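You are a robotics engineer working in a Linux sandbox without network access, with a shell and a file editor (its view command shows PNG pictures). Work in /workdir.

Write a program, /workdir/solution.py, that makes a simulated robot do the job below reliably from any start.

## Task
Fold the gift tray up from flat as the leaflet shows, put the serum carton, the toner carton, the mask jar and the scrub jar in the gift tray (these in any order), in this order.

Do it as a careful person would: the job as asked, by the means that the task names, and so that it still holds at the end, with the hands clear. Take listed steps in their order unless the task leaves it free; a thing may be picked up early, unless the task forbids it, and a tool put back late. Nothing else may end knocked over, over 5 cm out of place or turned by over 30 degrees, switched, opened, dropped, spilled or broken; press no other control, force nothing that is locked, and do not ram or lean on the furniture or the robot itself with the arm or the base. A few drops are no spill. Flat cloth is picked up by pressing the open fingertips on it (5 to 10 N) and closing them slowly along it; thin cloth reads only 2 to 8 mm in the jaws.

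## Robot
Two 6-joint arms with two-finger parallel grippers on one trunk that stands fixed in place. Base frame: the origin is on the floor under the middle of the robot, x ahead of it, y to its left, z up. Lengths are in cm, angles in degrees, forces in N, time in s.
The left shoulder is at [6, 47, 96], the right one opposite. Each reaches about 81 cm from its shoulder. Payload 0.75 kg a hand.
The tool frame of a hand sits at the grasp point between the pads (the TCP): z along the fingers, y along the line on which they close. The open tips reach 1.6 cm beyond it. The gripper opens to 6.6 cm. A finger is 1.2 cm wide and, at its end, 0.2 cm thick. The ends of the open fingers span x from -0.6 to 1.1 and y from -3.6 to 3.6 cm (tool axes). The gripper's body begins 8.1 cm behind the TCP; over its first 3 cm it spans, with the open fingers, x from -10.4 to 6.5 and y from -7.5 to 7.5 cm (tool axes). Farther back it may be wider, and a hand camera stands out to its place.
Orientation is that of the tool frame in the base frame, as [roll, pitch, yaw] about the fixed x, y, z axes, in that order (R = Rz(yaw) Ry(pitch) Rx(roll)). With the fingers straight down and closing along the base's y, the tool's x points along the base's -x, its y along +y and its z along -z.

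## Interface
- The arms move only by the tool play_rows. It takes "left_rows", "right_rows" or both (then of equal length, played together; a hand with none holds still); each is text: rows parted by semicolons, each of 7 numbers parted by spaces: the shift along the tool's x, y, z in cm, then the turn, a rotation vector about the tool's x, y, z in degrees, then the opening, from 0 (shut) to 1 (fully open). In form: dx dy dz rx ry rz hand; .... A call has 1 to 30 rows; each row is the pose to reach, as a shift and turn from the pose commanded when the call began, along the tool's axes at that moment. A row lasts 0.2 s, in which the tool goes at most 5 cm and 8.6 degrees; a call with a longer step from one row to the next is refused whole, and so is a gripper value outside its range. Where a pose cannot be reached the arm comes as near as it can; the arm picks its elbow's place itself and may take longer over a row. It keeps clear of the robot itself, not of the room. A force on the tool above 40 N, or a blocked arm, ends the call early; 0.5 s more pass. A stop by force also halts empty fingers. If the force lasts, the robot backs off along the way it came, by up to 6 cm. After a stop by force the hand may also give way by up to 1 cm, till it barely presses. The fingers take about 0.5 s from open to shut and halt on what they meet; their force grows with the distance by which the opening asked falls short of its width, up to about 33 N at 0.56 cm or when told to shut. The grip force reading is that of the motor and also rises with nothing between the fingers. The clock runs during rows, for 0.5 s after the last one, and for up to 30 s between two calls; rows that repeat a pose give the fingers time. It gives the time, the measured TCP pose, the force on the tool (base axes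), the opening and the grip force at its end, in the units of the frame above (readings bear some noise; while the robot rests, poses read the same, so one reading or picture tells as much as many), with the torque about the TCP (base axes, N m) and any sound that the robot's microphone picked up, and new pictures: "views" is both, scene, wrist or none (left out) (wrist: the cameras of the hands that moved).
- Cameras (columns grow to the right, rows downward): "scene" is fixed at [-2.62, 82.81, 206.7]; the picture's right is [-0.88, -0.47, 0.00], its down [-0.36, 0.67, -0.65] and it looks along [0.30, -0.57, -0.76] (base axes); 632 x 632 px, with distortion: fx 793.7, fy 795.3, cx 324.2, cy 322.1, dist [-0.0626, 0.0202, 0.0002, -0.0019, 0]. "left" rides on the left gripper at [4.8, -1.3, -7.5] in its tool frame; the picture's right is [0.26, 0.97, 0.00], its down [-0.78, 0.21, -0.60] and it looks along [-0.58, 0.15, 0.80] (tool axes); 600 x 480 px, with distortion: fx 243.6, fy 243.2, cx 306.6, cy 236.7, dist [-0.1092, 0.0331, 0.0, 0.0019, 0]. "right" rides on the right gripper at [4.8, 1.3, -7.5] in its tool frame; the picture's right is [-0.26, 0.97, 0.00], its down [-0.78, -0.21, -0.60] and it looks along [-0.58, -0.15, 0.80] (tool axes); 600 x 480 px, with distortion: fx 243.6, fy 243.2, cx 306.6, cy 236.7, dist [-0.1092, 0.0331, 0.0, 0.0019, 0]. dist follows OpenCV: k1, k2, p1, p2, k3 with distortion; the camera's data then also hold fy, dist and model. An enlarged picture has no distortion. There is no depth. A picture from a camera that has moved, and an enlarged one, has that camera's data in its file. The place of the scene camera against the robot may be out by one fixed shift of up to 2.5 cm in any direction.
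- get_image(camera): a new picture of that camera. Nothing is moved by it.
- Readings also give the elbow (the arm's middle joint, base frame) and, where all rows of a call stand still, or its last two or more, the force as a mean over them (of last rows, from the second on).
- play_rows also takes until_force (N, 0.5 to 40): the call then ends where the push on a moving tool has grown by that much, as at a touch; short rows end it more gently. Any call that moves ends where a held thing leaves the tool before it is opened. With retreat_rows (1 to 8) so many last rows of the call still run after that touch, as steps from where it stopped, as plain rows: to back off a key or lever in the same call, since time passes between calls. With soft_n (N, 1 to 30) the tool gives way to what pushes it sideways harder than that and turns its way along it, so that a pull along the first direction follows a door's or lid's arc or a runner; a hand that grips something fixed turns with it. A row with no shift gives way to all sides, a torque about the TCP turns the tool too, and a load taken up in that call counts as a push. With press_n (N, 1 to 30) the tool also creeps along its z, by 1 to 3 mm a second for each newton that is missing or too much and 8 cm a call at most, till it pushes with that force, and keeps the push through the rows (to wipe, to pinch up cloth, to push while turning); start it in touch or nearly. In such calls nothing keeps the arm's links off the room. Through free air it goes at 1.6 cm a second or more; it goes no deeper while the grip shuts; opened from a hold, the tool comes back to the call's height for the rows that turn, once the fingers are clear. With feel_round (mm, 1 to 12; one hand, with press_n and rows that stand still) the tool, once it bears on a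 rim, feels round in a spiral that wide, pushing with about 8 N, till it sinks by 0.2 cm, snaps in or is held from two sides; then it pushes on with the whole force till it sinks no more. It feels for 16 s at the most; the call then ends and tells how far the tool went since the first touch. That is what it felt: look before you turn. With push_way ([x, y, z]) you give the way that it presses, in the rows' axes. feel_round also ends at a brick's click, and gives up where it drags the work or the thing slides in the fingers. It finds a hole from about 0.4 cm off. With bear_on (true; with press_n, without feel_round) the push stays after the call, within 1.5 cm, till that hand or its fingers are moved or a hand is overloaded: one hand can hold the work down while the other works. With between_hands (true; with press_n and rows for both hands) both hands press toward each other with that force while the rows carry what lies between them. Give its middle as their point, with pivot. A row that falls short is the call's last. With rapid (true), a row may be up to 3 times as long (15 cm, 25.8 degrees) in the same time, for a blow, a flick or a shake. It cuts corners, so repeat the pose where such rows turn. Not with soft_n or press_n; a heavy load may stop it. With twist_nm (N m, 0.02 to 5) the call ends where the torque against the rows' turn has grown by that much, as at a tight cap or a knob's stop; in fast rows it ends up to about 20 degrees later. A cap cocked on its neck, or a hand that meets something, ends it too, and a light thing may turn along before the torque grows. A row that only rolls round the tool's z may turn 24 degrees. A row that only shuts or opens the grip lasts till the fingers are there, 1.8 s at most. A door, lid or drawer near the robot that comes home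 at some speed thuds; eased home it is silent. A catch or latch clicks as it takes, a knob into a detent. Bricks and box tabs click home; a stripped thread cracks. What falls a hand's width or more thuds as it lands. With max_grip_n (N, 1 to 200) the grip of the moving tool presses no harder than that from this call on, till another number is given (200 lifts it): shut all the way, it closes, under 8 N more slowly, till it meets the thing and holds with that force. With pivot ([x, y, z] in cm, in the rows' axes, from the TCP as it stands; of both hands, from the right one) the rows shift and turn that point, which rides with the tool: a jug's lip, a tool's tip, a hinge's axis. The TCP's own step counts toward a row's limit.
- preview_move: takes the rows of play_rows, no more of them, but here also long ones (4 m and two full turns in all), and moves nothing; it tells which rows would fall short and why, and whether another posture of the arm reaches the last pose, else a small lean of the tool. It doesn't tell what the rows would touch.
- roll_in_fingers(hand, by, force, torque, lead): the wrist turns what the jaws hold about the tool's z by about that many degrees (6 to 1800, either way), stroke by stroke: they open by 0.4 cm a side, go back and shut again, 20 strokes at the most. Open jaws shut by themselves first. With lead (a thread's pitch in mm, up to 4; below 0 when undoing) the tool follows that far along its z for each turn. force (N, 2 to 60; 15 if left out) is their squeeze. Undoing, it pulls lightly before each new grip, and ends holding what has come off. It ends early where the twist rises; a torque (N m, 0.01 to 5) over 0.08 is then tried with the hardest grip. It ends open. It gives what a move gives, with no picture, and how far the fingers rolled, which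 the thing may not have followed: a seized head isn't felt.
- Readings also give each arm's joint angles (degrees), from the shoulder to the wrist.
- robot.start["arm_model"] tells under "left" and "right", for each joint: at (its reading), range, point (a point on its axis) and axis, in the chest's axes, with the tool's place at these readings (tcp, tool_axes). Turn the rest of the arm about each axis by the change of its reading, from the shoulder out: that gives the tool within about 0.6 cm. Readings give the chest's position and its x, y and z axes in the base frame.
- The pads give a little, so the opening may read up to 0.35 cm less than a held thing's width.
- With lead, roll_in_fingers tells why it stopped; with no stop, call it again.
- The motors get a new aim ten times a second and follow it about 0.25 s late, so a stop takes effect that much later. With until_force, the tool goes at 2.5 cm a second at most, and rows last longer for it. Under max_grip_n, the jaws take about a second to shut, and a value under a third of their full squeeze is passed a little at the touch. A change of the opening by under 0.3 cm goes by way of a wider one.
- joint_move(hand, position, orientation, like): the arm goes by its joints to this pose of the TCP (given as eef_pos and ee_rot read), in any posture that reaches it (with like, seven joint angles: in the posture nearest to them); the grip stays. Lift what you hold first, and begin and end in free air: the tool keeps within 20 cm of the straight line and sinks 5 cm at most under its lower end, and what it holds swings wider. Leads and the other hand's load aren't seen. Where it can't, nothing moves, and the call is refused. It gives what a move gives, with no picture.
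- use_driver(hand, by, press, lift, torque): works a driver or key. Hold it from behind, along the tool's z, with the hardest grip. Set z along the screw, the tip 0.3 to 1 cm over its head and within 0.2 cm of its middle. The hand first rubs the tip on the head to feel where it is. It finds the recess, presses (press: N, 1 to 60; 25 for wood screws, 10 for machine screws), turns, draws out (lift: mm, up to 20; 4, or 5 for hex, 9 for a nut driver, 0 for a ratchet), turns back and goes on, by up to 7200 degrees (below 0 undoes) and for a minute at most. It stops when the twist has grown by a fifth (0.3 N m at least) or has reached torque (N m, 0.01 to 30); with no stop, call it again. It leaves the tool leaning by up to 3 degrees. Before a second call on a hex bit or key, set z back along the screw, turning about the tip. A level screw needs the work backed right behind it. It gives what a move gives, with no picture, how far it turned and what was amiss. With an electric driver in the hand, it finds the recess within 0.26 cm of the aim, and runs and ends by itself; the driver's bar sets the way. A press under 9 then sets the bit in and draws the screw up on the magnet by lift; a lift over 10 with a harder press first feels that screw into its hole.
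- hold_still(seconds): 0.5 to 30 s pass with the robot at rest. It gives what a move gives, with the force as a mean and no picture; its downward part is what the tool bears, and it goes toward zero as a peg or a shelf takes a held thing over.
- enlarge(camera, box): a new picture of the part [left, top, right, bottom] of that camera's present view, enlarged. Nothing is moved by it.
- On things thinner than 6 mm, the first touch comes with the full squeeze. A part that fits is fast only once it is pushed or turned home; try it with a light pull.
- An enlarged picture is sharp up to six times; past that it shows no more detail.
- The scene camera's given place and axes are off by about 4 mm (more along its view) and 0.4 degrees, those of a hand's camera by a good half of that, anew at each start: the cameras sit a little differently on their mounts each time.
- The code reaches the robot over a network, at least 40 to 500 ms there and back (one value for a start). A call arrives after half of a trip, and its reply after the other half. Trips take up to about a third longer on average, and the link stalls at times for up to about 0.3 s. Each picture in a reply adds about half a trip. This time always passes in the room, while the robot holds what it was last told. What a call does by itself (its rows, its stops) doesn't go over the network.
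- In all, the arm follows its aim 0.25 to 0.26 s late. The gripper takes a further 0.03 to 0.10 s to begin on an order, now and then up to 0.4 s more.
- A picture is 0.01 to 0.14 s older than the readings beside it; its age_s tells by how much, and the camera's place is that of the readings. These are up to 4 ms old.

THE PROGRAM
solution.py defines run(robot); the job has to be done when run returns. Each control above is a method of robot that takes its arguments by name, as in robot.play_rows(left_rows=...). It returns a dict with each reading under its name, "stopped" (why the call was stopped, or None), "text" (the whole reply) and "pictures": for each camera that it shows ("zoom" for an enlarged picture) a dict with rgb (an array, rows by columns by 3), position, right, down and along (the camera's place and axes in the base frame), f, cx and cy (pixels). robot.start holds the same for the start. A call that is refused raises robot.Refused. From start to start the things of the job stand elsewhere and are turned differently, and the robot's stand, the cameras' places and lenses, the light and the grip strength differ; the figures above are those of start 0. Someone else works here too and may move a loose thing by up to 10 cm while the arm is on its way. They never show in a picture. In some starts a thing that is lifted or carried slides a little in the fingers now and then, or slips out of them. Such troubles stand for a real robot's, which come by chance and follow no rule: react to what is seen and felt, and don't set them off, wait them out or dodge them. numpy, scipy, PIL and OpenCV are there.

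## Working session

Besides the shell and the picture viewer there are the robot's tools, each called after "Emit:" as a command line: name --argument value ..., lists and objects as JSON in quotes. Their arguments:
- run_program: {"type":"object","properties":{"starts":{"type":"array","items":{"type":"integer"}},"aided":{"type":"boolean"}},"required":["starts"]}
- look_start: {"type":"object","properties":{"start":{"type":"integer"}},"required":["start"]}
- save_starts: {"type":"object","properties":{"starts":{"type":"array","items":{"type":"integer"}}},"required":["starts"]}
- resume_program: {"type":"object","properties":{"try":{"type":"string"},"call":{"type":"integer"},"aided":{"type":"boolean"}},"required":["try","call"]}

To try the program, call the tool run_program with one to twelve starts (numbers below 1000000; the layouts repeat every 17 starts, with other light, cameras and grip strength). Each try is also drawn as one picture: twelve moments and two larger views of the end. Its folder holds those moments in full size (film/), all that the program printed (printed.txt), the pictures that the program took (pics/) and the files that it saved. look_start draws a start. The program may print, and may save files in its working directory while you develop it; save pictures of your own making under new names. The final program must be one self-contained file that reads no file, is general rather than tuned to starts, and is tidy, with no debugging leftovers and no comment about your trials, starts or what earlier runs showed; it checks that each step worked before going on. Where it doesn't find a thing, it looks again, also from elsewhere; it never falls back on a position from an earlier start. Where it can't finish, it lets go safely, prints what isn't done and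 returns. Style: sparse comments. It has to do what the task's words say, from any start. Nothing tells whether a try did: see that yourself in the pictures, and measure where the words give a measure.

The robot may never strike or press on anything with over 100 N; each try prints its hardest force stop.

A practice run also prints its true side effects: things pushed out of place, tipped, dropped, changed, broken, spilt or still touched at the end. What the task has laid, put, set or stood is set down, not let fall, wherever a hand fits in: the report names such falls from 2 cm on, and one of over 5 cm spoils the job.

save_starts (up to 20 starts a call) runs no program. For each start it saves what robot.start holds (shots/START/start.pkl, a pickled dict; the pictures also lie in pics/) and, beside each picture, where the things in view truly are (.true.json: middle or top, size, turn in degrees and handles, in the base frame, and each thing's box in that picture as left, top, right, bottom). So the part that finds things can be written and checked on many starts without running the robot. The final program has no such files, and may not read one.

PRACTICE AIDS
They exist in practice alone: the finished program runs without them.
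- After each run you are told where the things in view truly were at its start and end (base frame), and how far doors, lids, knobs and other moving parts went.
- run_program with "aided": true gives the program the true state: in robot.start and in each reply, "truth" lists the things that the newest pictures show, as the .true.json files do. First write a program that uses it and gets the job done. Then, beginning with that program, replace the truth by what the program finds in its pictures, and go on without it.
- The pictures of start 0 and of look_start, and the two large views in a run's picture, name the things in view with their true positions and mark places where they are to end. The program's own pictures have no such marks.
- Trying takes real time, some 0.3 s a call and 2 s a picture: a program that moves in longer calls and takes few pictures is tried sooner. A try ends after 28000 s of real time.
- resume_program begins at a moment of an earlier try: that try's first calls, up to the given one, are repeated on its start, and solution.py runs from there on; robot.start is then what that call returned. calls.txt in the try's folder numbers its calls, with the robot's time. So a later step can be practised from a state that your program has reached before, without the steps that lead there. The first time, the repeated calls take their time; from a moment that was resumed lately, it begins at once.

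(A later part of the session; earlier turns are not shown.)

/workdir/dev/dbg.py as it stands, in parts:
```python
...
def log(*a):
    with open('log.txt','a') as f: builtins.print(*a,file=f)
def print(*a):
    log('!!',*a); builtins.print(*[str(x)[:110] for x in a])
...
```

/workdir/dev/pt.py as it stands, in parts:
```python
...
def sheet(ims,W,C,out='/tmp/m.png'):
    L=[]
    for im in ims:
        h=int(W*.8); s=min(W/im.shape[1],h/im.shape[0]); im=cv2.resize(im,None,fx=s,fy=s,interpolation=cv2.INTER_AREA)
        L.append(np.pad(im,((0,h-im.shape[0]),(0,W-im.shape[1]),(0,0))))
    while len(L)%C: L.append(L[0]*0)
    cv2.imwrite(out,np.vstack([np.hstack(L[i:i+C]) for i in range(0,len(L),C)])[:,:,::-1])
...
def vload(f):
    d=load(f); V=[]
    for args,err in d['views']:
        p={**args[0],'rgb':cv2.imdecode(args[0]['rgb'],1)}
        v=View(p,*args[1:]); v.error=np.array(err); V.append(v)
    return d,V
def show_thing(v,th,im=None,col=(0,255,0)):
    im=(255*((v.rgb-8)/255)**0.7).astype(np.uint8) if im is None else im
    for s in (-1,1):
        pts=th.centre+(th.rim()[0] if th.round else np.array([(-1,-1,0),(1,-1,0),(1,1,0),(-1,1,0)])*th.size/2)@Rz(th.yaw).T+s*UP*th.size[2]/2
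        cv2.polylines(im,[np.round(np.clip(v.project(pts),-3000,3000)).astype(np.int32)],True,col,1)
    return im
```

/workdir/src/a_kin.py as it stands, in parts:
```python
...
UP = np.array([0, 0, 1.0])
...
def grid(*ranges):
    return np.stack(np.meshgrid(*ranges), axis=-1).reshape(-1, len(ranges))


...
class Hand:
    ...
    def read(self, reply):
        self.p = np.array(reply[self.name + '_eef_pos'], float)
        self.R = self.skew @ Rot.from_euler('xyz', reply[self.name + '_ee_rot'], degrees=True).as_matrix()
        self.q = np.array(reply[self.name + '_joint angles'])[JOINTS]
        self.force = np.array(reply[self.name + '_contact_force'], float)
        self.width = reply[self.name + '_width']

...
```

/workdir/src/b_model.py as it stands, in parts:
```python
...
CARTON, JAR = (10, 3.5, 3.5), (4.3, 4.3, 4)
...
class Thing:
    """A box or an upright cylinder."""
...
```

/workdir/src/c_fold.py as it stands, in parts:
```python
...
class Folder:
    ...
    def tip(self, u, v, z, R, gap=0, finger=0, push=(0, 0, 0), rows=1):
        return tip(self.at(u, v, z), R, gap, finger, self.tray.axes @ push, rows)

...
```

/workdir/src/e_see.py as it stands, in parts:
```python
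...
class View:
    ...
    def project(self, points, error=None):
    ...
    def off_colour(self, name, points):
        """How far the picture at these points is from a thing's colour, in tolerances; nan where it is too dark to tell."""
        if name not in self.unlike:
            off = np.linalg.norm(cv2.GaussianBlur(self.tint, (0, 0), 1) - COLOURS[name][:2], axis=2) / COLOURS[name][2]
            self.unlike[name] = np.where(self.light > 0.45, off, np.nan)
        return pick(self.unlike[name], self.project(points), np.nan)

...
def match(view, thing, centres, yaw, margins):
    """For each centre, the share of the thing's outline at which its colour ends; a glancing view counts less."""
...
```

View /workdir/runs/078_start113/film.png

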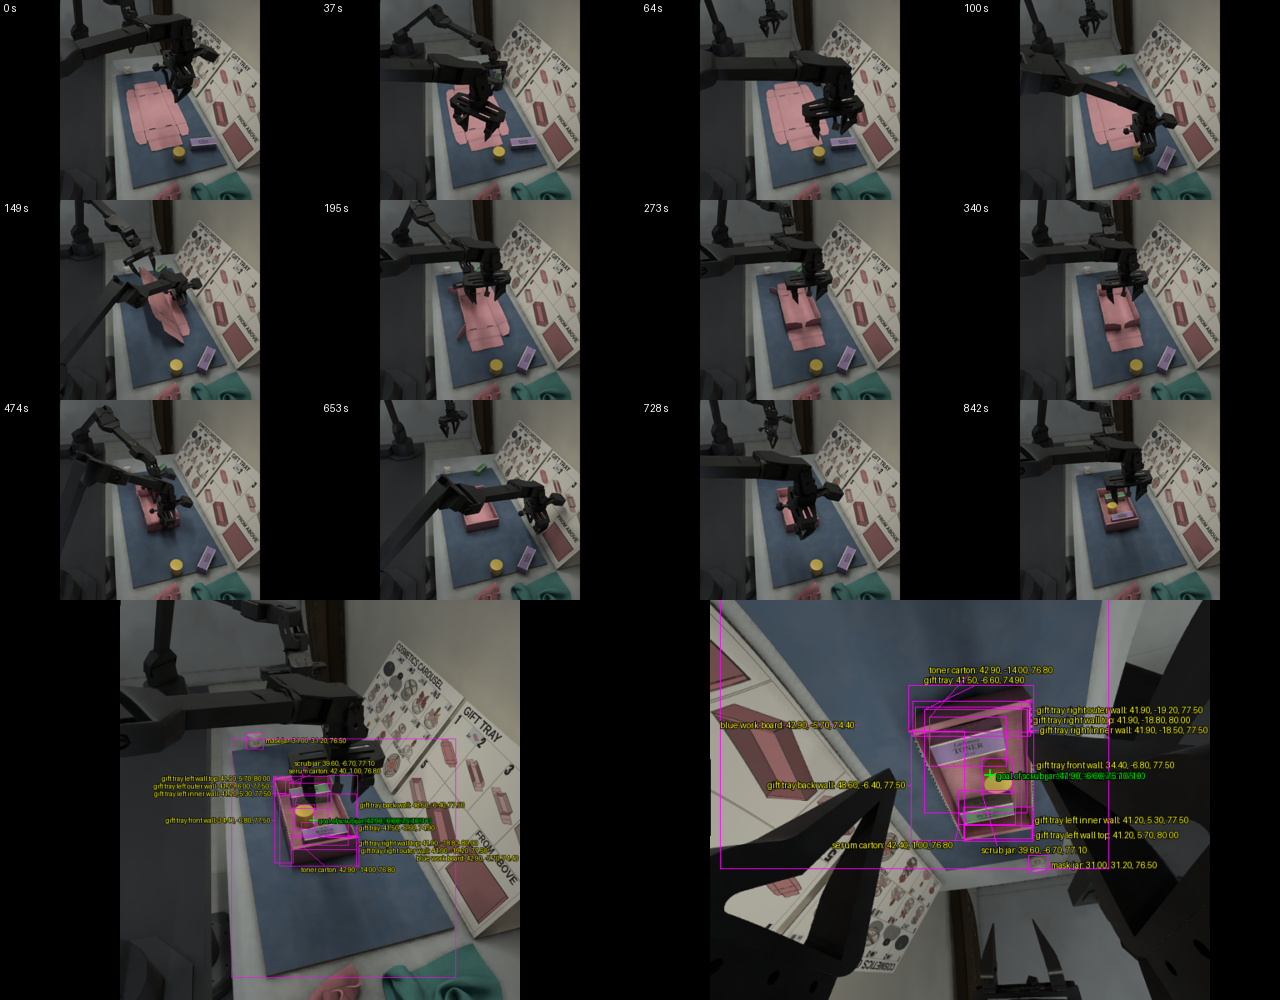

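```bash
cd /workdir; cat > /tmp/t1.py <<'E'
exec(open('/workdir/dev/pt.py').read())
d,V=vload('runs/078_start113/v035.pkl')
print(len(V))
th=Thing('mask jar',JAR,np.array([31.3,31.0,76.5]),0)
ims=[]
for v in V:
    im=show_thing(v,th); p=v.project(th.centre)
    print(p, match(v,th,th.centre[None]+grid(np.arange(-1,1.1,.25),np.arange(-1,1.1,.25),[0]),0,[0.2,.45,.8]).max())
    ims.append(im)
sheet(ims,480,3)
E
python3 /tmp/t1.py
```

```text
7
[168.6 127.1] 0.39894709926484545
[ -1633.3 -23447. ] 0.0
[394.1 315.6] 0.16930063366543963
[180.3 261.9] 0.08724380732487626
[204.3  64.3] 0.9401086179874178
[106.3  34.9] 0.0891441635201543
[409.1 380.9] 0.14472091553319863
```

View /tmp/m.png

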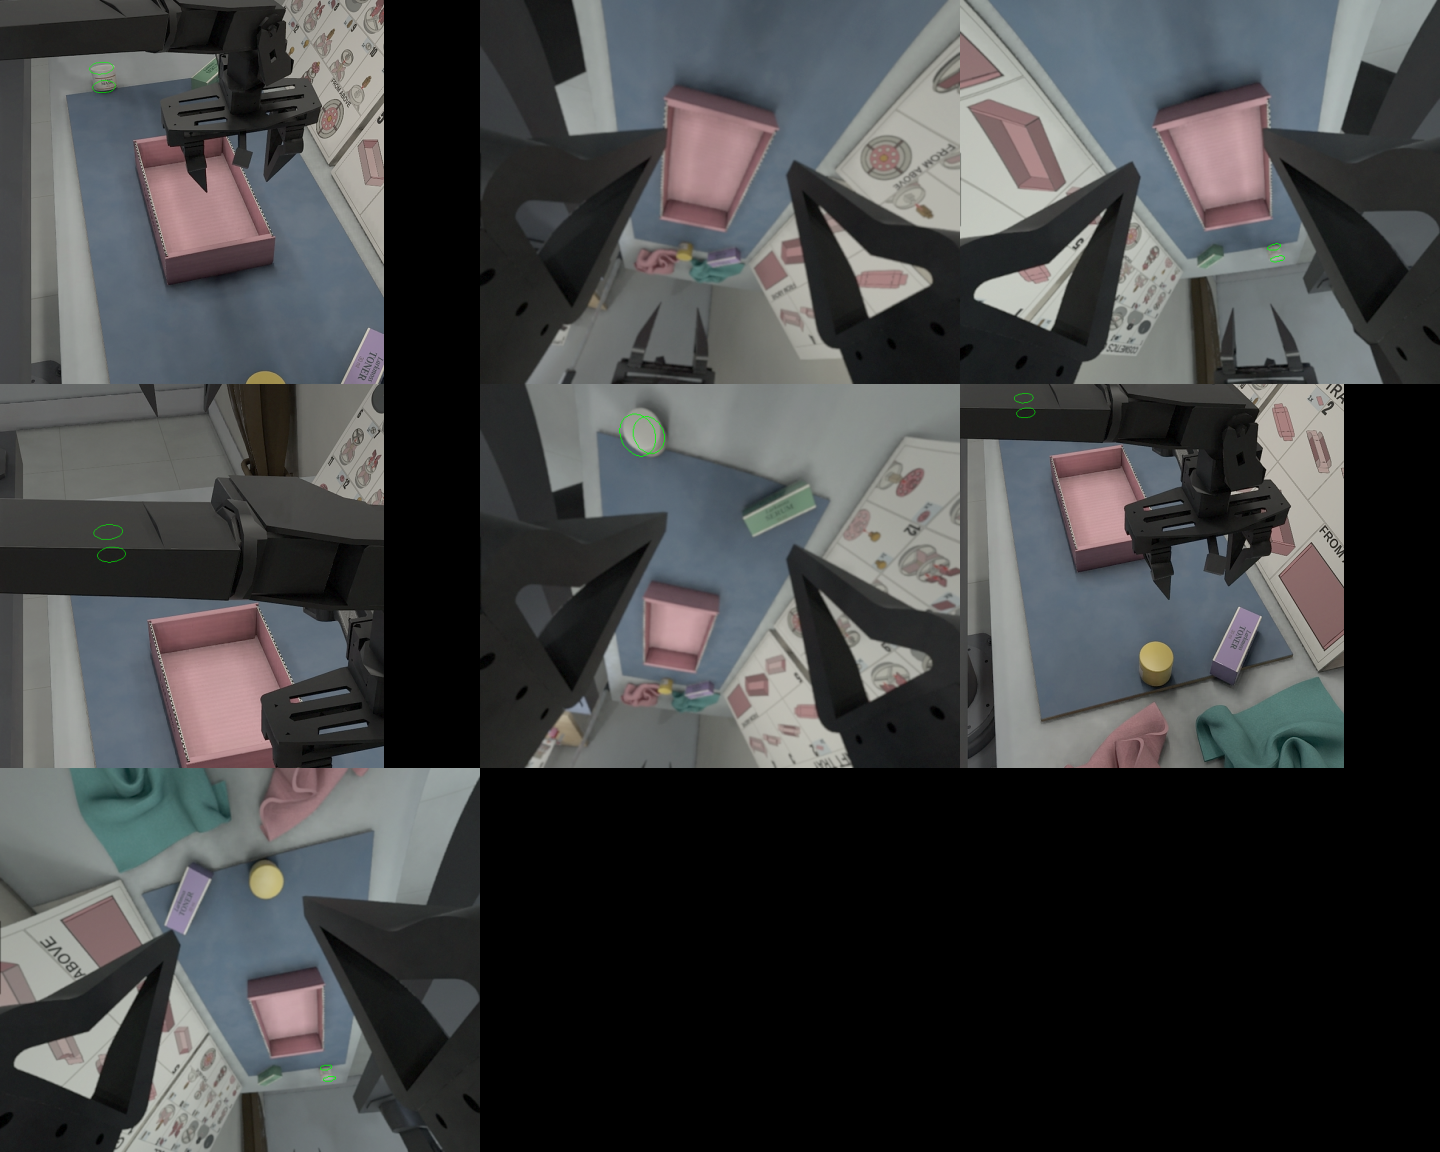

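```bash
cd /workdir; cat > /tmp/t1.py <<'E'
exec(open('/workdir/dev/pt.py').read())
np.set_printoptions(precision=2)
d,V=vload('runs/078_start113/v035.pkl')
th=Thing('mask jar',JAR,np.array([31.3,31.0,76.5]),0)
C=d['centres']; print(C.shape, C.min(0),C.max(0))
top=C+UP*2
keep=np.any([v.off_colour(th.name,top)<1.5 for v in V],axis=0); C=C[keep]; print(len(C))
for m in ([1],[0.5,1],[0.6]):
  S=np.array([match(v,th,C,0,m) for v in V]); T=(S**2).sum(0)
  seen=[]
  print(m)
  for j in np.argsort(-T):
    if all(np.linalg.norm(C[j]-s)>4 for s in seen):
        seen.append(C[j]); print(C[j],T[j].round(2),S[:,j])
        if len(seen)>6: break
E
python3 /tmp/t1.py
```

```text
(5311, 3) [ 20.25 -61.96  76.88] [66.25 50.04 76.88]
3272
[1]
[ 20.25 -10.96  76.88] 1.39 [0.73 0.   0.   0.68 0.   0.63 0.  ]
[ 63.25 -37.96  76.88] 1.3 [0.   0.19 0.   0.   0.19 0.77 0.79]
[ 63.25 -42.96  76.88] 1.22 [0.   0.06 0.   0.   0.06 0.76 0.8 ]
[ 65.25 -27.96  76.88] 1.2 [0.   0.17 0.75 0.   0.15 0.77 0.  ]
[20.25 -4.96 76.88] 1.17 [0.67 0.09 0.   0.64 0.   0.56 0.  ]
[31.25 31.04 76.88] 1.16 [0.32 0.   0.19 0.   1.   0.   0.14]
[ 63.25 -19.96  76.88] 1.07 [0.38 0.29 0.73 0.   0.13 0.   0.54]
[0.5, 1]
[20.25 -8.96 76.88] 1.03 [0.59 0.   0.06 0.6  0.   0.56 0.  ]
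[32.25 32.04 76.88] 1.03 [0.19 0.   0.14 0.03 0.97 0.05 0.16]
[20.25 -3.96 76.88] 0.84 [0.54 0.1  0.   0.55 0.   0.48 0.  ]
[ 65.25 -27.96  76.88] 0.83 [0.   0.16 0.61 0.   0.13 0.64 0.  ]
[ 66.25 -13.96  76.88] 0.81 [0.29 0.02 0.64 0.   0.22 0.01 0.52]
[ 63.25 -42.96  76.88] 0.77 [0.   0.04 0.   0.   0.04 0.57 0.66]
[62.25  5.04 76.88] 0.76 [0.18 0.63 0.37 0.09 0.41 0.09 0.12]
[0.6]
[32.25 31.04 76.88] 1.03 [0.24 0.   0.16 0.02 0.97 0.02 0.12]
[20.25 -9.96 76.88] 0.94 [0.55 0.   0.03 0.55 0.   0.58 0.  ]
[20.25 -4.96 76.88] 0.87 [0.56 0.12 0.   0.55 0.   0.49 0.  ]
[ 66.25 -13.96  76.88] 0.78 [0.29 0.03 0.63 0.   0.21 0.02 0.5 ]
[ 64.25 -26.96  76.88] 0.75 [0.   0.15 0.75 0.   0.13 0.38 0.09]
[62.25  6.04 76.88] 0.74 [0.1  0.6  0.31 0.09 0.49 0.09 0.05]
[ 63.25 -20.96  76.88] 0.72 [0.36 0.15 0.62 0.   0.11 0.   0.41]
```

```bash
cd /workdir; ls runs | tr '\n' ' '; cat runs/078_start113/pics/020_zoom.json; echo; cat runs/078_start113/pics/021_left.json; echo; head -30 runs/078_start113/calls.txt | cut -c1-100; nproc
```

```text
002_start16 003_start1 004_start1 005_start1 005_start7 006_start7 007_start1 008_start1 008_start7 009_start1 010_start1 011_start1 012_start1 013_start1 014_start1 015_start1 016_start1 017_start1 018_start1 019_start1 020_start2 021_start2 022_start2 023_start2 024_start2 025_start2 026_start2 027_start2 028_start16 029_start16 030_start16 031_start16 032_start16 033_start16 034_start16 034_start7 035_start16 036_start16 037_start16 038_start16 039_start7 040_start7 041_start7 042_start7 043_start7 044_start7 045_start7 046_start7 047_start7 048_start7 049_start7 050_start7 051_start7 052_start7 053_start7 054_start7 055_start7 056_start12 056_start2 056_start7 056_start9 057_start7 058_start12 058_start7 059_start0 059_start13 059_start3 059_start4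 059_start6 059_start9 060_start0 060_start13 060_start4 060_start6 061_start10 061_start13 061_start4 061_start8 062_start10 062_start13 062_start4 062_start8 063_start0 063_start10 063_start13 063_start15 063_start3 063_start4 064_start10 064_start13 064_start4 064_start5 065_start104 065_start112 066_start103 066_start105 066_start109 066_start116 067_start116 068_start116 069_start116 070_start116 071_start102 071_start106 071_start107 071_start108 071_start110 071_start111 072_start102 073_start102 074_start102 075_start102 076_start102 077_start102 078_start113 078_start114 078_start115 078_start117 078_start118 078_start119 078_start123 078_start125 {"position": [30.23, -75.56, 139.43], "right": [0.9748, -0.2232, 0.0], "down": [-0.1463, -0.6387, -0.7555], "along": [0.1686, 0.7364, -0.6552], "f": 1279.5, "cx": 424.4, "cy": 475.7, "age_s": 0.069}
{"position": [40.62, 34.67, 106.02], "right": [0.9602, 0.2793, 0.008], "down": [0.2204, -0.775, 0.5923], "along": [0.1717, -0.567, -0.8056], "f": 243.6, "cx": 306.6, "cy": 236.7, "fy": 243.2, "dist": [-0.1092, 0.0331, 0.0, 0.0019, 0], "model": "radial", "age_s": 0.028}
1 4.3 s play_rows
2 5.1 s joint_move
3 6.0 s joint_move
4 6.8 s play_rows
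5 6.8 s enlarge
6 7.3 s get_image
7 7.6 s get_image
8 10.5 s play_rows
9 10.6 s enlarge
10 10.8 s get_image
11 11.0 s get_image
12 13.8 s play_rows
13 13.9 s enlarge
14 14.2 s get_image
15 14.4 s get_image
16 17.1 s play_rows
17 17.2 s enlarge
18 17.4 s get_image
19 17.7 s enlarge
20 17.9 s get_image
21 25.6 s play_rows
22 25.7 s enlarge
23 26.0 s get_image
24 26.2 s enlarge
25 26.5 s get_image
26 30.8 s play_rows
27 33.6 s play_rows
28 34.6 s play_rows
29 34.7 s get_image
30 36.8 s play_rows
2
```

```bash
cd /workdir; W=200 ./lg 078_start115 'STEP|SPOT|!!|CAL' | cut -c1-130; W=200 ./lg 078_start118 'STEP|SPOT|!!|CAL' | cut -c1-130
```

```text
CAL True [38.7 -4.5 74.7 0.7] [-0.1 -0 0 0.4 -0.7 -0.2] [-1.1 -2.1 -2.7 0.1 -0.1 -0.3] [2.1 1.5 0.3 -0.1 0.2 -0.4] T39.0,-5.0,1
CAL True [38.8 -4.7 74.7 0.7] [-0.1 -0 0 0.4 -0.9 -0.2] [-1.5 -2 -2.8 0.1 -0.2 -0.4] [1.8 1.4 0.2 -0.1 0.3 -0.3] T39.0,-5.0,1
SPOT v2 board n=7 [40.9 -5.1 74.3] 0 s=0.49 
SPOT v serum carton n=7 [43.4 32 75.9] 150 s=0.79 ([43.3, 32.0, 76.4], -35.0)
SPOT v toner carton n=7 [57.3 -1 76.2] 131 s=0.73 ([57.4, -1.1, 76.5], 132.0)
SPOT v mask jar n=7 [29.9 36.3 75.9] 0 s=0.98 ([30.1, 36.4, 76.0], -174.0)
SPOT v scrub jar n=7 [31.2 -31.9 76.7] 0 s=0.76 ([31.5, -32.0, 76.8], -93.0)
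STEP clear the toner carton away 1
SPOT v3 toner carton n=1 [55.4 0 76.3] 131 s=0.51 ([57.4, -1.1, 76.5], 132.0)
SPOT v toner carton n=3 [56.2 18.5 76.2] 0 s=0.83 ([56.5, 18.5, 76.5], -179.0)
STEP clear the scrub jar away 1
SPOT v5 scrub jar n=1 [31.2 -32.3 76.7] 0 s=0.89 ([31.5, -32.0, 76.8], -93.0)
SPOT v7 scrub jar n=3 [30.2 -34.6 76.7] 0 s=0.31 ([30.4, -35.3, 76.8], -93.0)
SPOT v scrub jar n=7 [30.1 -35 76.7] 0 s=0.94 ([30.4, -35.3, 76.8], -93.0)
STEP raise the front wall 1
STEP raise the front wall 2
STEP raise the back wall 1
STEP fold in the right front ear 1
STEP fold in the right back ear 1
STEP fold in the left front ear 1
STEP fold in the left back ear 1
STEP close the right end 1
STEP close the right end 2
STEP seat the right tabs 1
STEP close the left end 1
STEP close the left end 2
STEP close the left end 3
STEP seat the left tabs 1
STEP put the mask jar in the tray 1
SPOT v25 mask jar n=1 [29.6 36.2 75.9] 0 s=0.97 ([30.1, 36.4, 76.0], -174.0)
SPOT v mask jar n=3 [36.2 -4.2 77 ] 0 s=0.90 ([36.4, -4.5, 77.1], -168.0)
STEP put the scrub jar in the tray 1
SPOT v27 scrub jar n=1 [30.1 -35.5 76.7] 0 s=0.90 ([30.5, -35.3, 76.8], -93.0)
SPOT v scrub jar n=3 [42.2 -2.9 77 ] 0 s=0.93 ([42.4, -3.0, 77.1], -87.0)
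STEP put the serum carton in the tray 1
SPOT v29 serum carton n=1 [43.3 32.4 75.9] 146 s=0.81 ([43.4, 32.2, 76.4], -33.0)
SPOT v serum carton n=3 [38.5 3.2 76.7] 6 s=0.72 ([38.6, 3.1, 76.8], 6.0)
STEP put the toner carton in the tray 1
!! there is no way to move the toner carton
SPOT v toner carton n=3 [56.3 18.7 76.2] 2 s=0.83 ([56.7, 18.5, 76.5], -179.0)
STEP put the toner carton in the tray 2
!! there is no way to move the toner carton
SPOT v toner carton n=3 [56.3 18.5 76.2] 2 s=0.83 ([56.7, 18.5, 76.5], -179.0)
STEP put the toner carton in the tray 3
!! there is no way to move the toner carton
SPOT v toner carton n=3 [56.3 18.5 76.2] 2 s=0.82 ([56.7, 18.5, 76.5], -179.0)
STEP put the toner carton in the tray 4
!! there is no way to move the toner carton
SPOT v toner carton n=3 [56.2 18.5 76.2] 0 s=0.82 ([56.7, 18.5, 76.5], -179.0)
STEP put the toner carton in the tray 5
!! there is no way to move the toner carton
SPOT v toner carton n=3 [56.4 18.5 76.2] 2 s=0.85 ([56.7, 18.5, 76.5], -179.0)
STEP put the toner carton in the tray 6
!! there is no way to move the toner carton
SPOT v toner carton n=3 [56.4 18.5 76.2] 0 s=0.82 ([56.7, 18.5, 76.5], -179.0)
!! Not done: put the toner carton in the tray
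CAL True [43.9 -9.4 75 0.6] [0.3 0.2 0.3 -1.2 2 0.4] [1.1 -1.7 -0.5 0.1 -0.2 -0.4] [-2 -1.2 -0.1 0 -0 -0.3] T43.8,-9.3,1
CAL True [43.9 -9.3 75.1 0.6] [0.3 0.2 0.3 -1.1 2.1 0.5] [0.9 -1.9 -0.4 0.1 -0.1 -0.4] [-2.2 -0.7 -0.1 -0 -0 -0.3] T43.8,-9.3,1
SPOT v board n=7 [46.1 -9.4 74.7] 1 s=0.52 
SPOT v serum carton n=7 [41.5 32.5 76 ] 2 s=0.74 ([41.3, 32.9, 75.7], -177.0)
SPOT v toner carton n=7 [60.7 -30.4 76.8] 92 s=0.80 ([60.9, -30.5, 76.5], -88.0)
SPOT v mask jar n=7 [32.1 21.1 77.1] 0 s=0.96 ([31.8, 21.2, 76.8], 28.0)
SPOT v scrub jar n=7 [60.9 -40.7 77.1] 0 s=0.91 ([61.0, -40.9, 76.8], 49.0)
STEP draw the blank near 1
CAL True [39.2 -9.3 75.1 -0.1] [0.3 0.2 0.3 -1.2 2.2 0.4] [1 -2 -0.5 0.1 -0.1 -0.4] [-2 -0.7 -0 0 -0.1 -0.3] T39.1,-9.4,0
STEP raise the front wall 1
STEP raise the front wall 2
STEP raise the back wall 1
STEP fold in the right front ear 1
STEP fold in the right back ear 1
STEP fold in the left front ear 1
STEP slide the tray back 1
STEP fold in the left front ear 2
STEP slide the tray back 2
STEP fold in the left back ear 1
STEP close the right end 1
STEP close the right end 2
STEP close the right end 3
STEP seat the right tabs 1
STEP close the left end 1
STEP close the left end 2
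STEP close the left end 3
STEP seat the left tabs 1
STEP put the mask jar in the tray 1
SPOT v24 mask jar n=1 [32 21 77.1] 0 s=1.00 ([31.9, 21.2, 76.8], 27.0)
SPOT v mask jar n=3 [35.8 -9.5 77.4] 0 s=0.96 ([35.7, -9.3, 77.1], 46.0)
STEP put the scrub jar in the tray 1
SPOT v26 scrub jar n=1 [53.5 -37.7 77.1] 0 s=0.08 ([52.6, -36.7, 76.8], 51.0)
!! the scrub jar is not where it was
SPOT v scrub jar n=7 [52.5 -36.4 77.1] 0 s=0.82 ([52.6, -36.7, 76.8], 51.0)
STEP put the scrub jar in the tray 2
SPOT v28 scrub jar n=1 [52.4 -37 77.1] 0 s=0.91 ([52.6, -36.7, 76.8], 51.0)
SPOT v scrub jar n=3 [41.8 -8.9 77.4] 0 s=0.95 ([41.8, -8.7, 77.1], 51.0)
STEP put the serum carton in the tray 1
SPOT v30 serum carton n=1 [40.9 32.8 76 ] 4 s=0.64 ([41.3, 32.9, 75.7], -177.0)
SPOT v serum carton n=3 [39.1 -1.7 77.1] -2 s=0.65 ([39.1, -1.9, 76.8], 178.0)
STEP put the toner carton in the tray 1
SPOT v32 toner carton n=1 [61 -30 76.8] 92 s=0.60 ([61.0, -30.5, 76.5], -88.0)
SPOT v toner carton n=3 [39.4 -15.8 77.1] 0 s=0.78 ([39.4, -16.1, 76.8], 1.0)
!! The tray is folded and packed.
```

```bash
cd /workdir; awk '/STEP close the right end 1/{f=1} /STEP close the right end 4/{f=0} f' runs/078_start114/log.txt > /tmp/x.txt; mkdir -p runs/tmp; cp /tmp/x.txt runs/tmp/log.txt; W=175 ./lg tmp 'STEP|LOOK|!!|raise_flap|roll_over|start_flap|>>|hold'
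```

```text
STEP close the right end 1
[140] hold l [-0 4.9 2.5] w0.02 e[-0.1 -0 0 ] o0.0 F[-0 -0 2.] bw=81 fw=80 T40.2,7.9,0
[142] hold l [-0.2 5.1 0.3] w0.02 e[-0.2 0.1 0.1] o0.1 F[-2 -1 28.] bw=81 fw=80 T40.2,7.9,0
LOOK v11 t=310 [40.2 8.1 74.4 -0.5] w=0.033 | T40.3,7.9,0
[155] start_flap r [-4.4 -14.4 7.8][-4.4 -10.5 7.8] w3.96 e[-0.1 -0.1 -0 ] o0.4 F[-4 -6 2.] T40.3,7.9,0
[155] start_flap l [-0.1 28 20.1] w0.00 e[-0.1 0 0.1] o0.1 F[5 -2 0.] T40.3,7.9,0
[156] start_flap r [-4.4 -12.4 1.6] w0.17 e[-0.1 -0 -0.2] o0.4 F[1 3 4.] T40.2,7.9,0
[157] start_flap r [-4 -14.3 1 ] w0.18 e[0.3 -0.5 -0.2] o0.4 F[0 -2 10.] row=48 T39.7,3.7,3
[158] start_flap r [-4.4 -12.5 1.6] w0.17 e[-0.1 -0.1 -0.2] o0.4 F[-5 -6 4.] row=22 T39.6,8.0,2
[159] start_flap r [-4.4 -13.3 9.7][-4.4 -11.4 9.7] w1.98 e[-0.1 -0 -0.1] o0.4 F[0 0 -3.] row=22 T39.6,8.0,2
LOOK v12 t=333 [39.6 8.2 74.4 1.4] w=0.030 row=23 | row=22 T39.6,8.0,2
STEP close the right end 2
[165] hold l [0 5 2.5] w0.00 e[0 -0 0.] o0.1 F[0 0 1.] row=22 T39.6,8.0,2
[167] hold l [-0.1 5.1 0.3] w0.00 e[-0.1 0 0.1] o0.1 F[-2 -0 23.] row=22 T39.6,8.0,2
[174] raise_flap r [-0 -23.5 1.9][-0.1 -17.8 5.3] w6.63 e[-0.1 0 -0.1] o0.4 F[0 0 2.] row=22 T39.6,7.9,1
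[175] raise_flap r [-0.4 -19 0.3][-0.2 -13.4 3.8] w6.63 e[-0.3 0.8 0.3] o0.4 F[-4 -4 2.] row=26 T39.6,7.9,1
[176] raise_flap r [-0.5 -17.6 3.4][-0.4 -12 6.9] w6.63 e[-0.4 0.7 0.1] o0.4 F[0 -0 -5.] riw=3 row=40 rwt=4 T39.6,7.9,1
[177] raise_flap r [-0.2 -13.2 7.1][-0.2 -7.5 10.5] w6.63 e[-0.2 0.2 -0 ] o0.4 F[-6 -8 1.] riw=3 row=85 rwt=4 T39.6,7.9,1
[178] raise_flap r [-0.4 -10.6 5.3][-0.6 -4.9 8.4] w6.48 e[-0.5 0.3 0.2] o0.4 F[-0 2 11.] riw=37 row=90 rwt=72 T39.6,8.0,1
[179] raise_flap r [-0 -21 12.][-0 -15.3 15.3] w6.59 e[-0 -0.1 -0 ] o0.4 F[0 1 -4.] riw=17 row=50 rwt=36 T39.6,8.0,1
LOOK v13 t=380 [39.6 8.2 74.4 1.3] w=0.014 row=49 rwt=48 riw=5 | riw=17 row=50 rwt=36 T39.6,8.0,1
[183] roll_over r [-0 -20.8 4.7][0 -18.1 5.8] w2.94 e[-0 -0.1 0 ] o0.4 F[0 1 2.] riw=17 row=50 rwt=36 T39.6,8.0,1
[184] roll_over r [-0.1 -18.7 4.5][-0 -12.6 7 ] w6.56 e[-0.1 0.1 0.1] o0.4 F[-5 -5 1.] riw=17 row=77 rwt=38 T39.6,8.0,1
[185] roll_over r [0 -14.8 3.3][0 -8.7 5.7] w6.57 e[0 0.1 0 ] o0.4 F[-4 -6 3.] riw=25 row=90 rwt=63 T39.6,8.0,1
 >> stopped in row 11 (right hand): the held thing left the tool; the commanded pose is now the measured one
[187] roll_over r [-0.1 -12.7 2 ][-0 -9.4 2.1] w3.28 e[-0 0.1 -0.2] o0.4 F[2 -3 3.] riw=78 row=89 rwt=68 T39.7,8.0,2
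 >> stopped in row 3 (right hand): the held thing left the tool; the commanded pose is now the measured one
[189] roll_over r [-0.2 -12.8 1 ][-0.2 -10.3 0.9] w2.51 e[-0.2 -0.2 -0.3] o0.4 F[-4 -10 4.] riw=95 row=90 rwt=66 T39.7,8.0,2
 >> stopped in row 6 (right hand): the held thing left the tool; the commanded pose is now the measured one
[191] roll_over r [-0 -12.7 0.9][-0 -11.8 0.9] w0.91 e[0 -0.4 0.1] o0.4 F[-2 -4 0.] riw=115 row=90 rwt=65 T39.8,8.1,2
[192] roll_over r [-0.1 -12.7 1.1][-0.1 -11.8 1.1] w0.95 e[-0.1 0 -0.6] o0.4 F[7 10 -5.] riw=116 row=90 rwt=64 T39.8,8.1,2
[193] roll_over r [-0.1 -12.7 1.1][-0.1 -11.8 1.1] w0.84 e[-0.1 0 -0.6] o0.4 F[8 11 -1.] riw=116 row=90 rwt=63 T39.8,8.1,2
[194] roll_over r [-0 -12.7 0.9][-0 -11.8 0.9] w0.88 e[-0 -0 0.4] o0.4 F[-2 -1 23.] riw=116 row=90 rwt=64 T39.8,8.1,2
[195] roll_over r [-0.3 -12.7 1.1][-0.3 -11.7 1.1] w1.03 e[-0.3 0 -0.6] o0.4 F[5 9 -4.] riw=117 row=90 rwt=62 T39.8,8.1,2
[196] roll_over r [-0.3 -12.7 1.1][-0.3 -11.8 1.1] w0.85 e[-0.3 -0 -0.6] o0.4 F[2 5 -3.] riw=117 row=90 rwt=62 T39.8,8.1,2
[197] roll_over r [-0.2 -12.7 0.3][-0.2 -11.8 0.3] w0.90 e[-0.2 0 -0.2] o0.4 F[-2 -0 20.] riw=116 row=90 rwt=63 T39.8,8.1,2
[198] roll_over r [-0.3 -12.7 1.3][-0.3 -11.8 1.3] w0.83 e[-0.3 0 -0.4] o0.4 F[5 8 -6.] riw=119 row=90 rwt=61 T39.8,8.1,2
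[199] roll_over r [-0.4 -12.7 1.3][-0.4 -11.8 1.3] w0.85 e[-0.3 -0 -0.4] o0.4 F[5 7 1.] riw=118 row=90 rwt=61 T39.8,8.1,2
[200] roll_over r [-0.3 -12.7 0.1][-0.3 -11.8 0.1] w0.86 e[-0.3 0 -0.4] o0.4 F[-3 -2 21.] riw=118 row=90 rwt=62 T39.8,8.1,2
[201] roll_over r [-0 -15.2 8.7][-0 -8.6 8.7] w6.59 e[-0 0 -0.3] o0.4 F[1 1 -3.] riw=70 row=52 rwt=37 T39.8,8.1,2
LOOK v14 t=442 [39.7 8.3 74.4 1.5] w=0.019 row=52 rwt=44 riw=71 | riw=70 row=52 rwt=37 T39.8,8.1,2
STEP close the right end 3
[211] hold l [-0.1 4.9 2.5] w0.01 e[-0.1 -0.1 0 ] o0.1 F[1 -0 2.] riw=70 row=52 rwt=37 T39.8,8.1,2
[213] hold l [-0.1 5.1 0.3] w0.01 e[-0.2 0.1 0.1] o0.1 F[-1 -1 25.] riw=70 row=52 rwt=37 T39.8,8.1,2
[220] roll_over r [-0.2 -18 2.6][-0.2 -12.8 6.6] w6.58 e[-0.2 0 0.1] o0.4 F[-4 -2 3.] riw=70 row=52 rwt=37 T39.7,8.1,2
[221] roll_over r [-0 -12.8 4.2][0.2 -7.7 8.3] w6.58 e[0.1 -0.2 0 ] o0.4 F[-6 -12 4.] riw=70 row=90 rwt=37 T39.7,8.1,2
[222] roll_over r [-0 -12.7 2.1][0 -9.6 2.1] w3.17 e[0 0 -0.1] o0.4 F[-4 -9 3.] riw=96 row=88 rwt=51 T39.8,8.2,2
 >> stopped in row 2 (right hand): the held thing left the tool; the commanded pose is now the measured one
[224] roll_over r [-0.1 -12.8 1.2][-0.1 -10 1.2] w2.73 e[-0.1 -0.1 -0 ] o0.4 F[1 -4 7.] riw=102 row=90 rwt=55 T39.8,8.2,2
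[225] roll_over r [-0 -12.7 0.9][-0 -11.9 0.9] w0.85 e[-0 -0.5 -0.1] o0.4 F[-0 -4 0.] riw=119 row=90 rwt=60 T39.8,8.2,2
[226] roll_over r [-0.2 -12.8 1.3][-0.2 -11.8 1.3] w0.97 e[-0.2 -0 -0.4] o0.4 F[6 9 -5.] riw=119 row=90 rwt=60 T39.8,8.2,2
[227] roll_over r [-0.3 -12.7 1.4][-0.3 -11.9 1.4] w0.84 e[-0.3 -0 -0.3] o0.4 F[5 7 -2.] riw=119 row=90 rwt=60 T39.8,8.2,2
[228] roll_over r [-0.2 -12.7 1.1][-0.2 -11.8 1.1] w0.88 e[-0.2 -0 0.6] o0.4 F[-4 -3 23.] riw=119 row=90 rwt=61 T39.8,8.2,2
[229] roll_over r [-0.4 -12.8 1.3][-0.4 -11.8 1.3] w0.96 e[-0.4 -0 -0.4] o0.4 F[6 9 -4.] riw=118 row=90 rwt=61 T39.8,8.2,2
[230] roll_over r [-0.4 -12.7 1.3][-0.4 -11.9 1.3] w0.85 e[-0.4 -0 -0.4] o0.4 F[0 3 -1.] riw=118 row=90 rwt=61 T39.8,8.2,2
[231] roll_over r [-0.3 -12.7 0.9][-0.3 -11.8 0.9] w0.92 e[-0.3 -0 0.4] o0.4 F[-2 -1 25.] riw=118 row=90 rwt=62 T39.8,8.2,2
[232] roll_over r [-0.5 -12.8 0.6][-0.5 -11.8 0.5] w1.03 e[-0.5 -0 -1.1] o0.4 F[7 11 -7.] riw=117 row=90 rwt=62 T39.8,8.2,2
[233] roll_over r [-0.4 -12.7 1.3][-0.4 -11.8 1.3] w0.86 e[-0.4 -0 -0.4] o0.4 F[5 9 -1.] riw=119 row=90 rwt=60 T39.8,8.2,2
[234] roll_over r [-0.4 -12.7 0.2][-0.4 -11.8 0.2] w0.87 e[-0.4 -0 -0.3] o0.4 F[-3 -1 20.] riw=118 row=90 rwt=61 T39.8,8.2,2
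[235] roll_over r [-0.2 -15.3 8.9][-0.2 -8.7 8.9] w6.62 e[-0.1 -0.1 -0.1] o0.4 F[0 0 -3.] riw=71 row=52 rwt=37 T39.8,8.2,2
LOOK v15 t=513 [39.8 8.4 74.4 1.3] w=0.019 row=52 rwt=44 riw=70 | riw=71 row=52 rwt=37 T39.8,8.2,2
```

```bash
cd /workdir; for r in runs/071_* runs/078_*; do echo $r; python3 - $r <<'E'
import sys,re
L=open(sys.argv[1]+'/log.txt').read().split('\n')
k=0;out=''
for l in L:
    if 'STEP' in l:
        if out: print(out)
        out='';k=0
        if 'end' in l: out='  '+l[15:]
    if ' raise_flap ' in l:
        k+=1
        if k==5:
            s=l.split()[2]; t=re.findall(r'\[([-\d. ]+)\]',l[6:]); t=t[0] if s=='r' else t[1]
            out+=f" tip[{' '.join(t.split())}] "+re.search(r'F\[.*?\]',l)[0]+' '+' '.join(re.findall(s+r'(?:iw|wt)=\d+',l))
        if k==6: out+=' -> '+' '.join(re.findall(s+r'(?:iw|wt)=\d+',l))
    if 'click' in l: out+=' click'
if out: print(out)
E
done | grep -v ' end [0-9]$'
```

```text
runs/071_start102
  right end 2 tip[-0.4 -10.6 4.9] F[-1.  3. 10.] riw=12 rwt=99 -> rwt=53
runs/071_start106
  right end 2 tip[-0.3 -10.6 4.9] F[2. 6. 8.] riw=14 rwt=98 -> rwt=52
  right end 5 click
  left end 2 tip[-0.1 10.9 5.] F[ 1. -2.  8.] liw=11 lwt=99 -> lwt=52 click
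runs/071_start107
  right end 2 tip[-0.2 -10.7 5.] F[ 0.  2. 10.] riw=22 rwt=91 -> riw=9 rwt=48 click
  left end 2 tip[-0.5 10.6 5.1] F[ 1. -5.  8.] liw=10 lwt=97 -> lwt=52 click
runs/071_start108
runs/071_start110
  right end 2 tip[-0.5 -10.2 5.3] F[ 0.  4. 11.] riw=25 rwt=78 -> riw=10 rwt=42 click
  left end 2 tip[-0.2 10.7 4.9] F[ 1. -3.  9.] liw=10 lwt=95 -> lwt=50 click
runs/071_start111
  right end 2 tip[-0.1 -10.6 5.2] F[ 1.  3. 12.] riw=13 rwt=95 -> rwt=50 click
  left end 2 tip[-0.2 10.9 5.] F[-0. -2. 12.] liw=11 lwt=100 -> lwt=53 click
runs/078_start113
  right end 2 tip[-0.3 -10.4 5.2] F[-0.  3. 14.] riw=11 rwt=94 -> rwt=50 click
  left end 2 tip[-0.4 10.6 4.9] F[ 1. -4.  9.] liw=13 lwt=97 -> lwt=51 click
runs/078_start114
  right end 2 tip[-0.4 -10.6 5.3] F[-0.  2. 11.] riw=37 rwt=72 -> riw=17 rwt=36
runs/078_start115
  right end 2 tip[-0.3 -10.8 5.] F[ 0.  3. 11.] riw=12 rwt=96 -> rwt=51 click
  left end 2 tip[-0.6 10.6 5.] F[-0. -2. 12.] liw=11 lwt=95 -> lwt=51
  left end 3 click
runs/078_start117
  right end 2 tip[-0.3 -10.7 4.9] F[-1.  3.  7.] riw=13 rwt=99 -> rwt=52 click
  left end 2 tip[-0.3 10.6 5.1] F[-0. -2. 12.] liw=12 lwt=94 -> lwt=50 click
runs/078_start118
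  right end 2 tip[-0.3 -10.7 5.] F[-0.  2.  9.] riw=12 rwt=99 -> rwt=53
  right end 3 click
  left end 2 tip[-0.5 10.6 4.9] F[ 0. -5. 10.] liw=13 lwt=99 -> lwt=53
  left end 3 click
runs/078_start119
  right end 2 tip[-0.6 -10.5 5.] F[-2.  2. 11.] riw=14 rwt=95 -> rwt=51 click
  left end 2 tip[-0.4 10.7 5.] F[ 0. -3. 11.] liw=11 lwt=95 -> lwt=50 click
runs/078_start123
  right end 2 tip[-0.7 -10.4 5.] F[-1.  3. 10.] riw=16 rwt=95 -> riw=3 rwt=51 click
  left end 2 tip[-0.2 10.7 4.9] F[ 0. -4.  6.] liw=14 lwt=96 -> lwt=51 click
runs/078_start125
  right end 2 tip[-0.3 -10.7 5.] F[-0.  3. 10.] riw=12 rwt=99 -> rwt=52 click
  left end 2 tip[-0.3 10.7 5.] F[ 0. -2. 10.] liw=11 lwt=96 -> lwt=51 click
```

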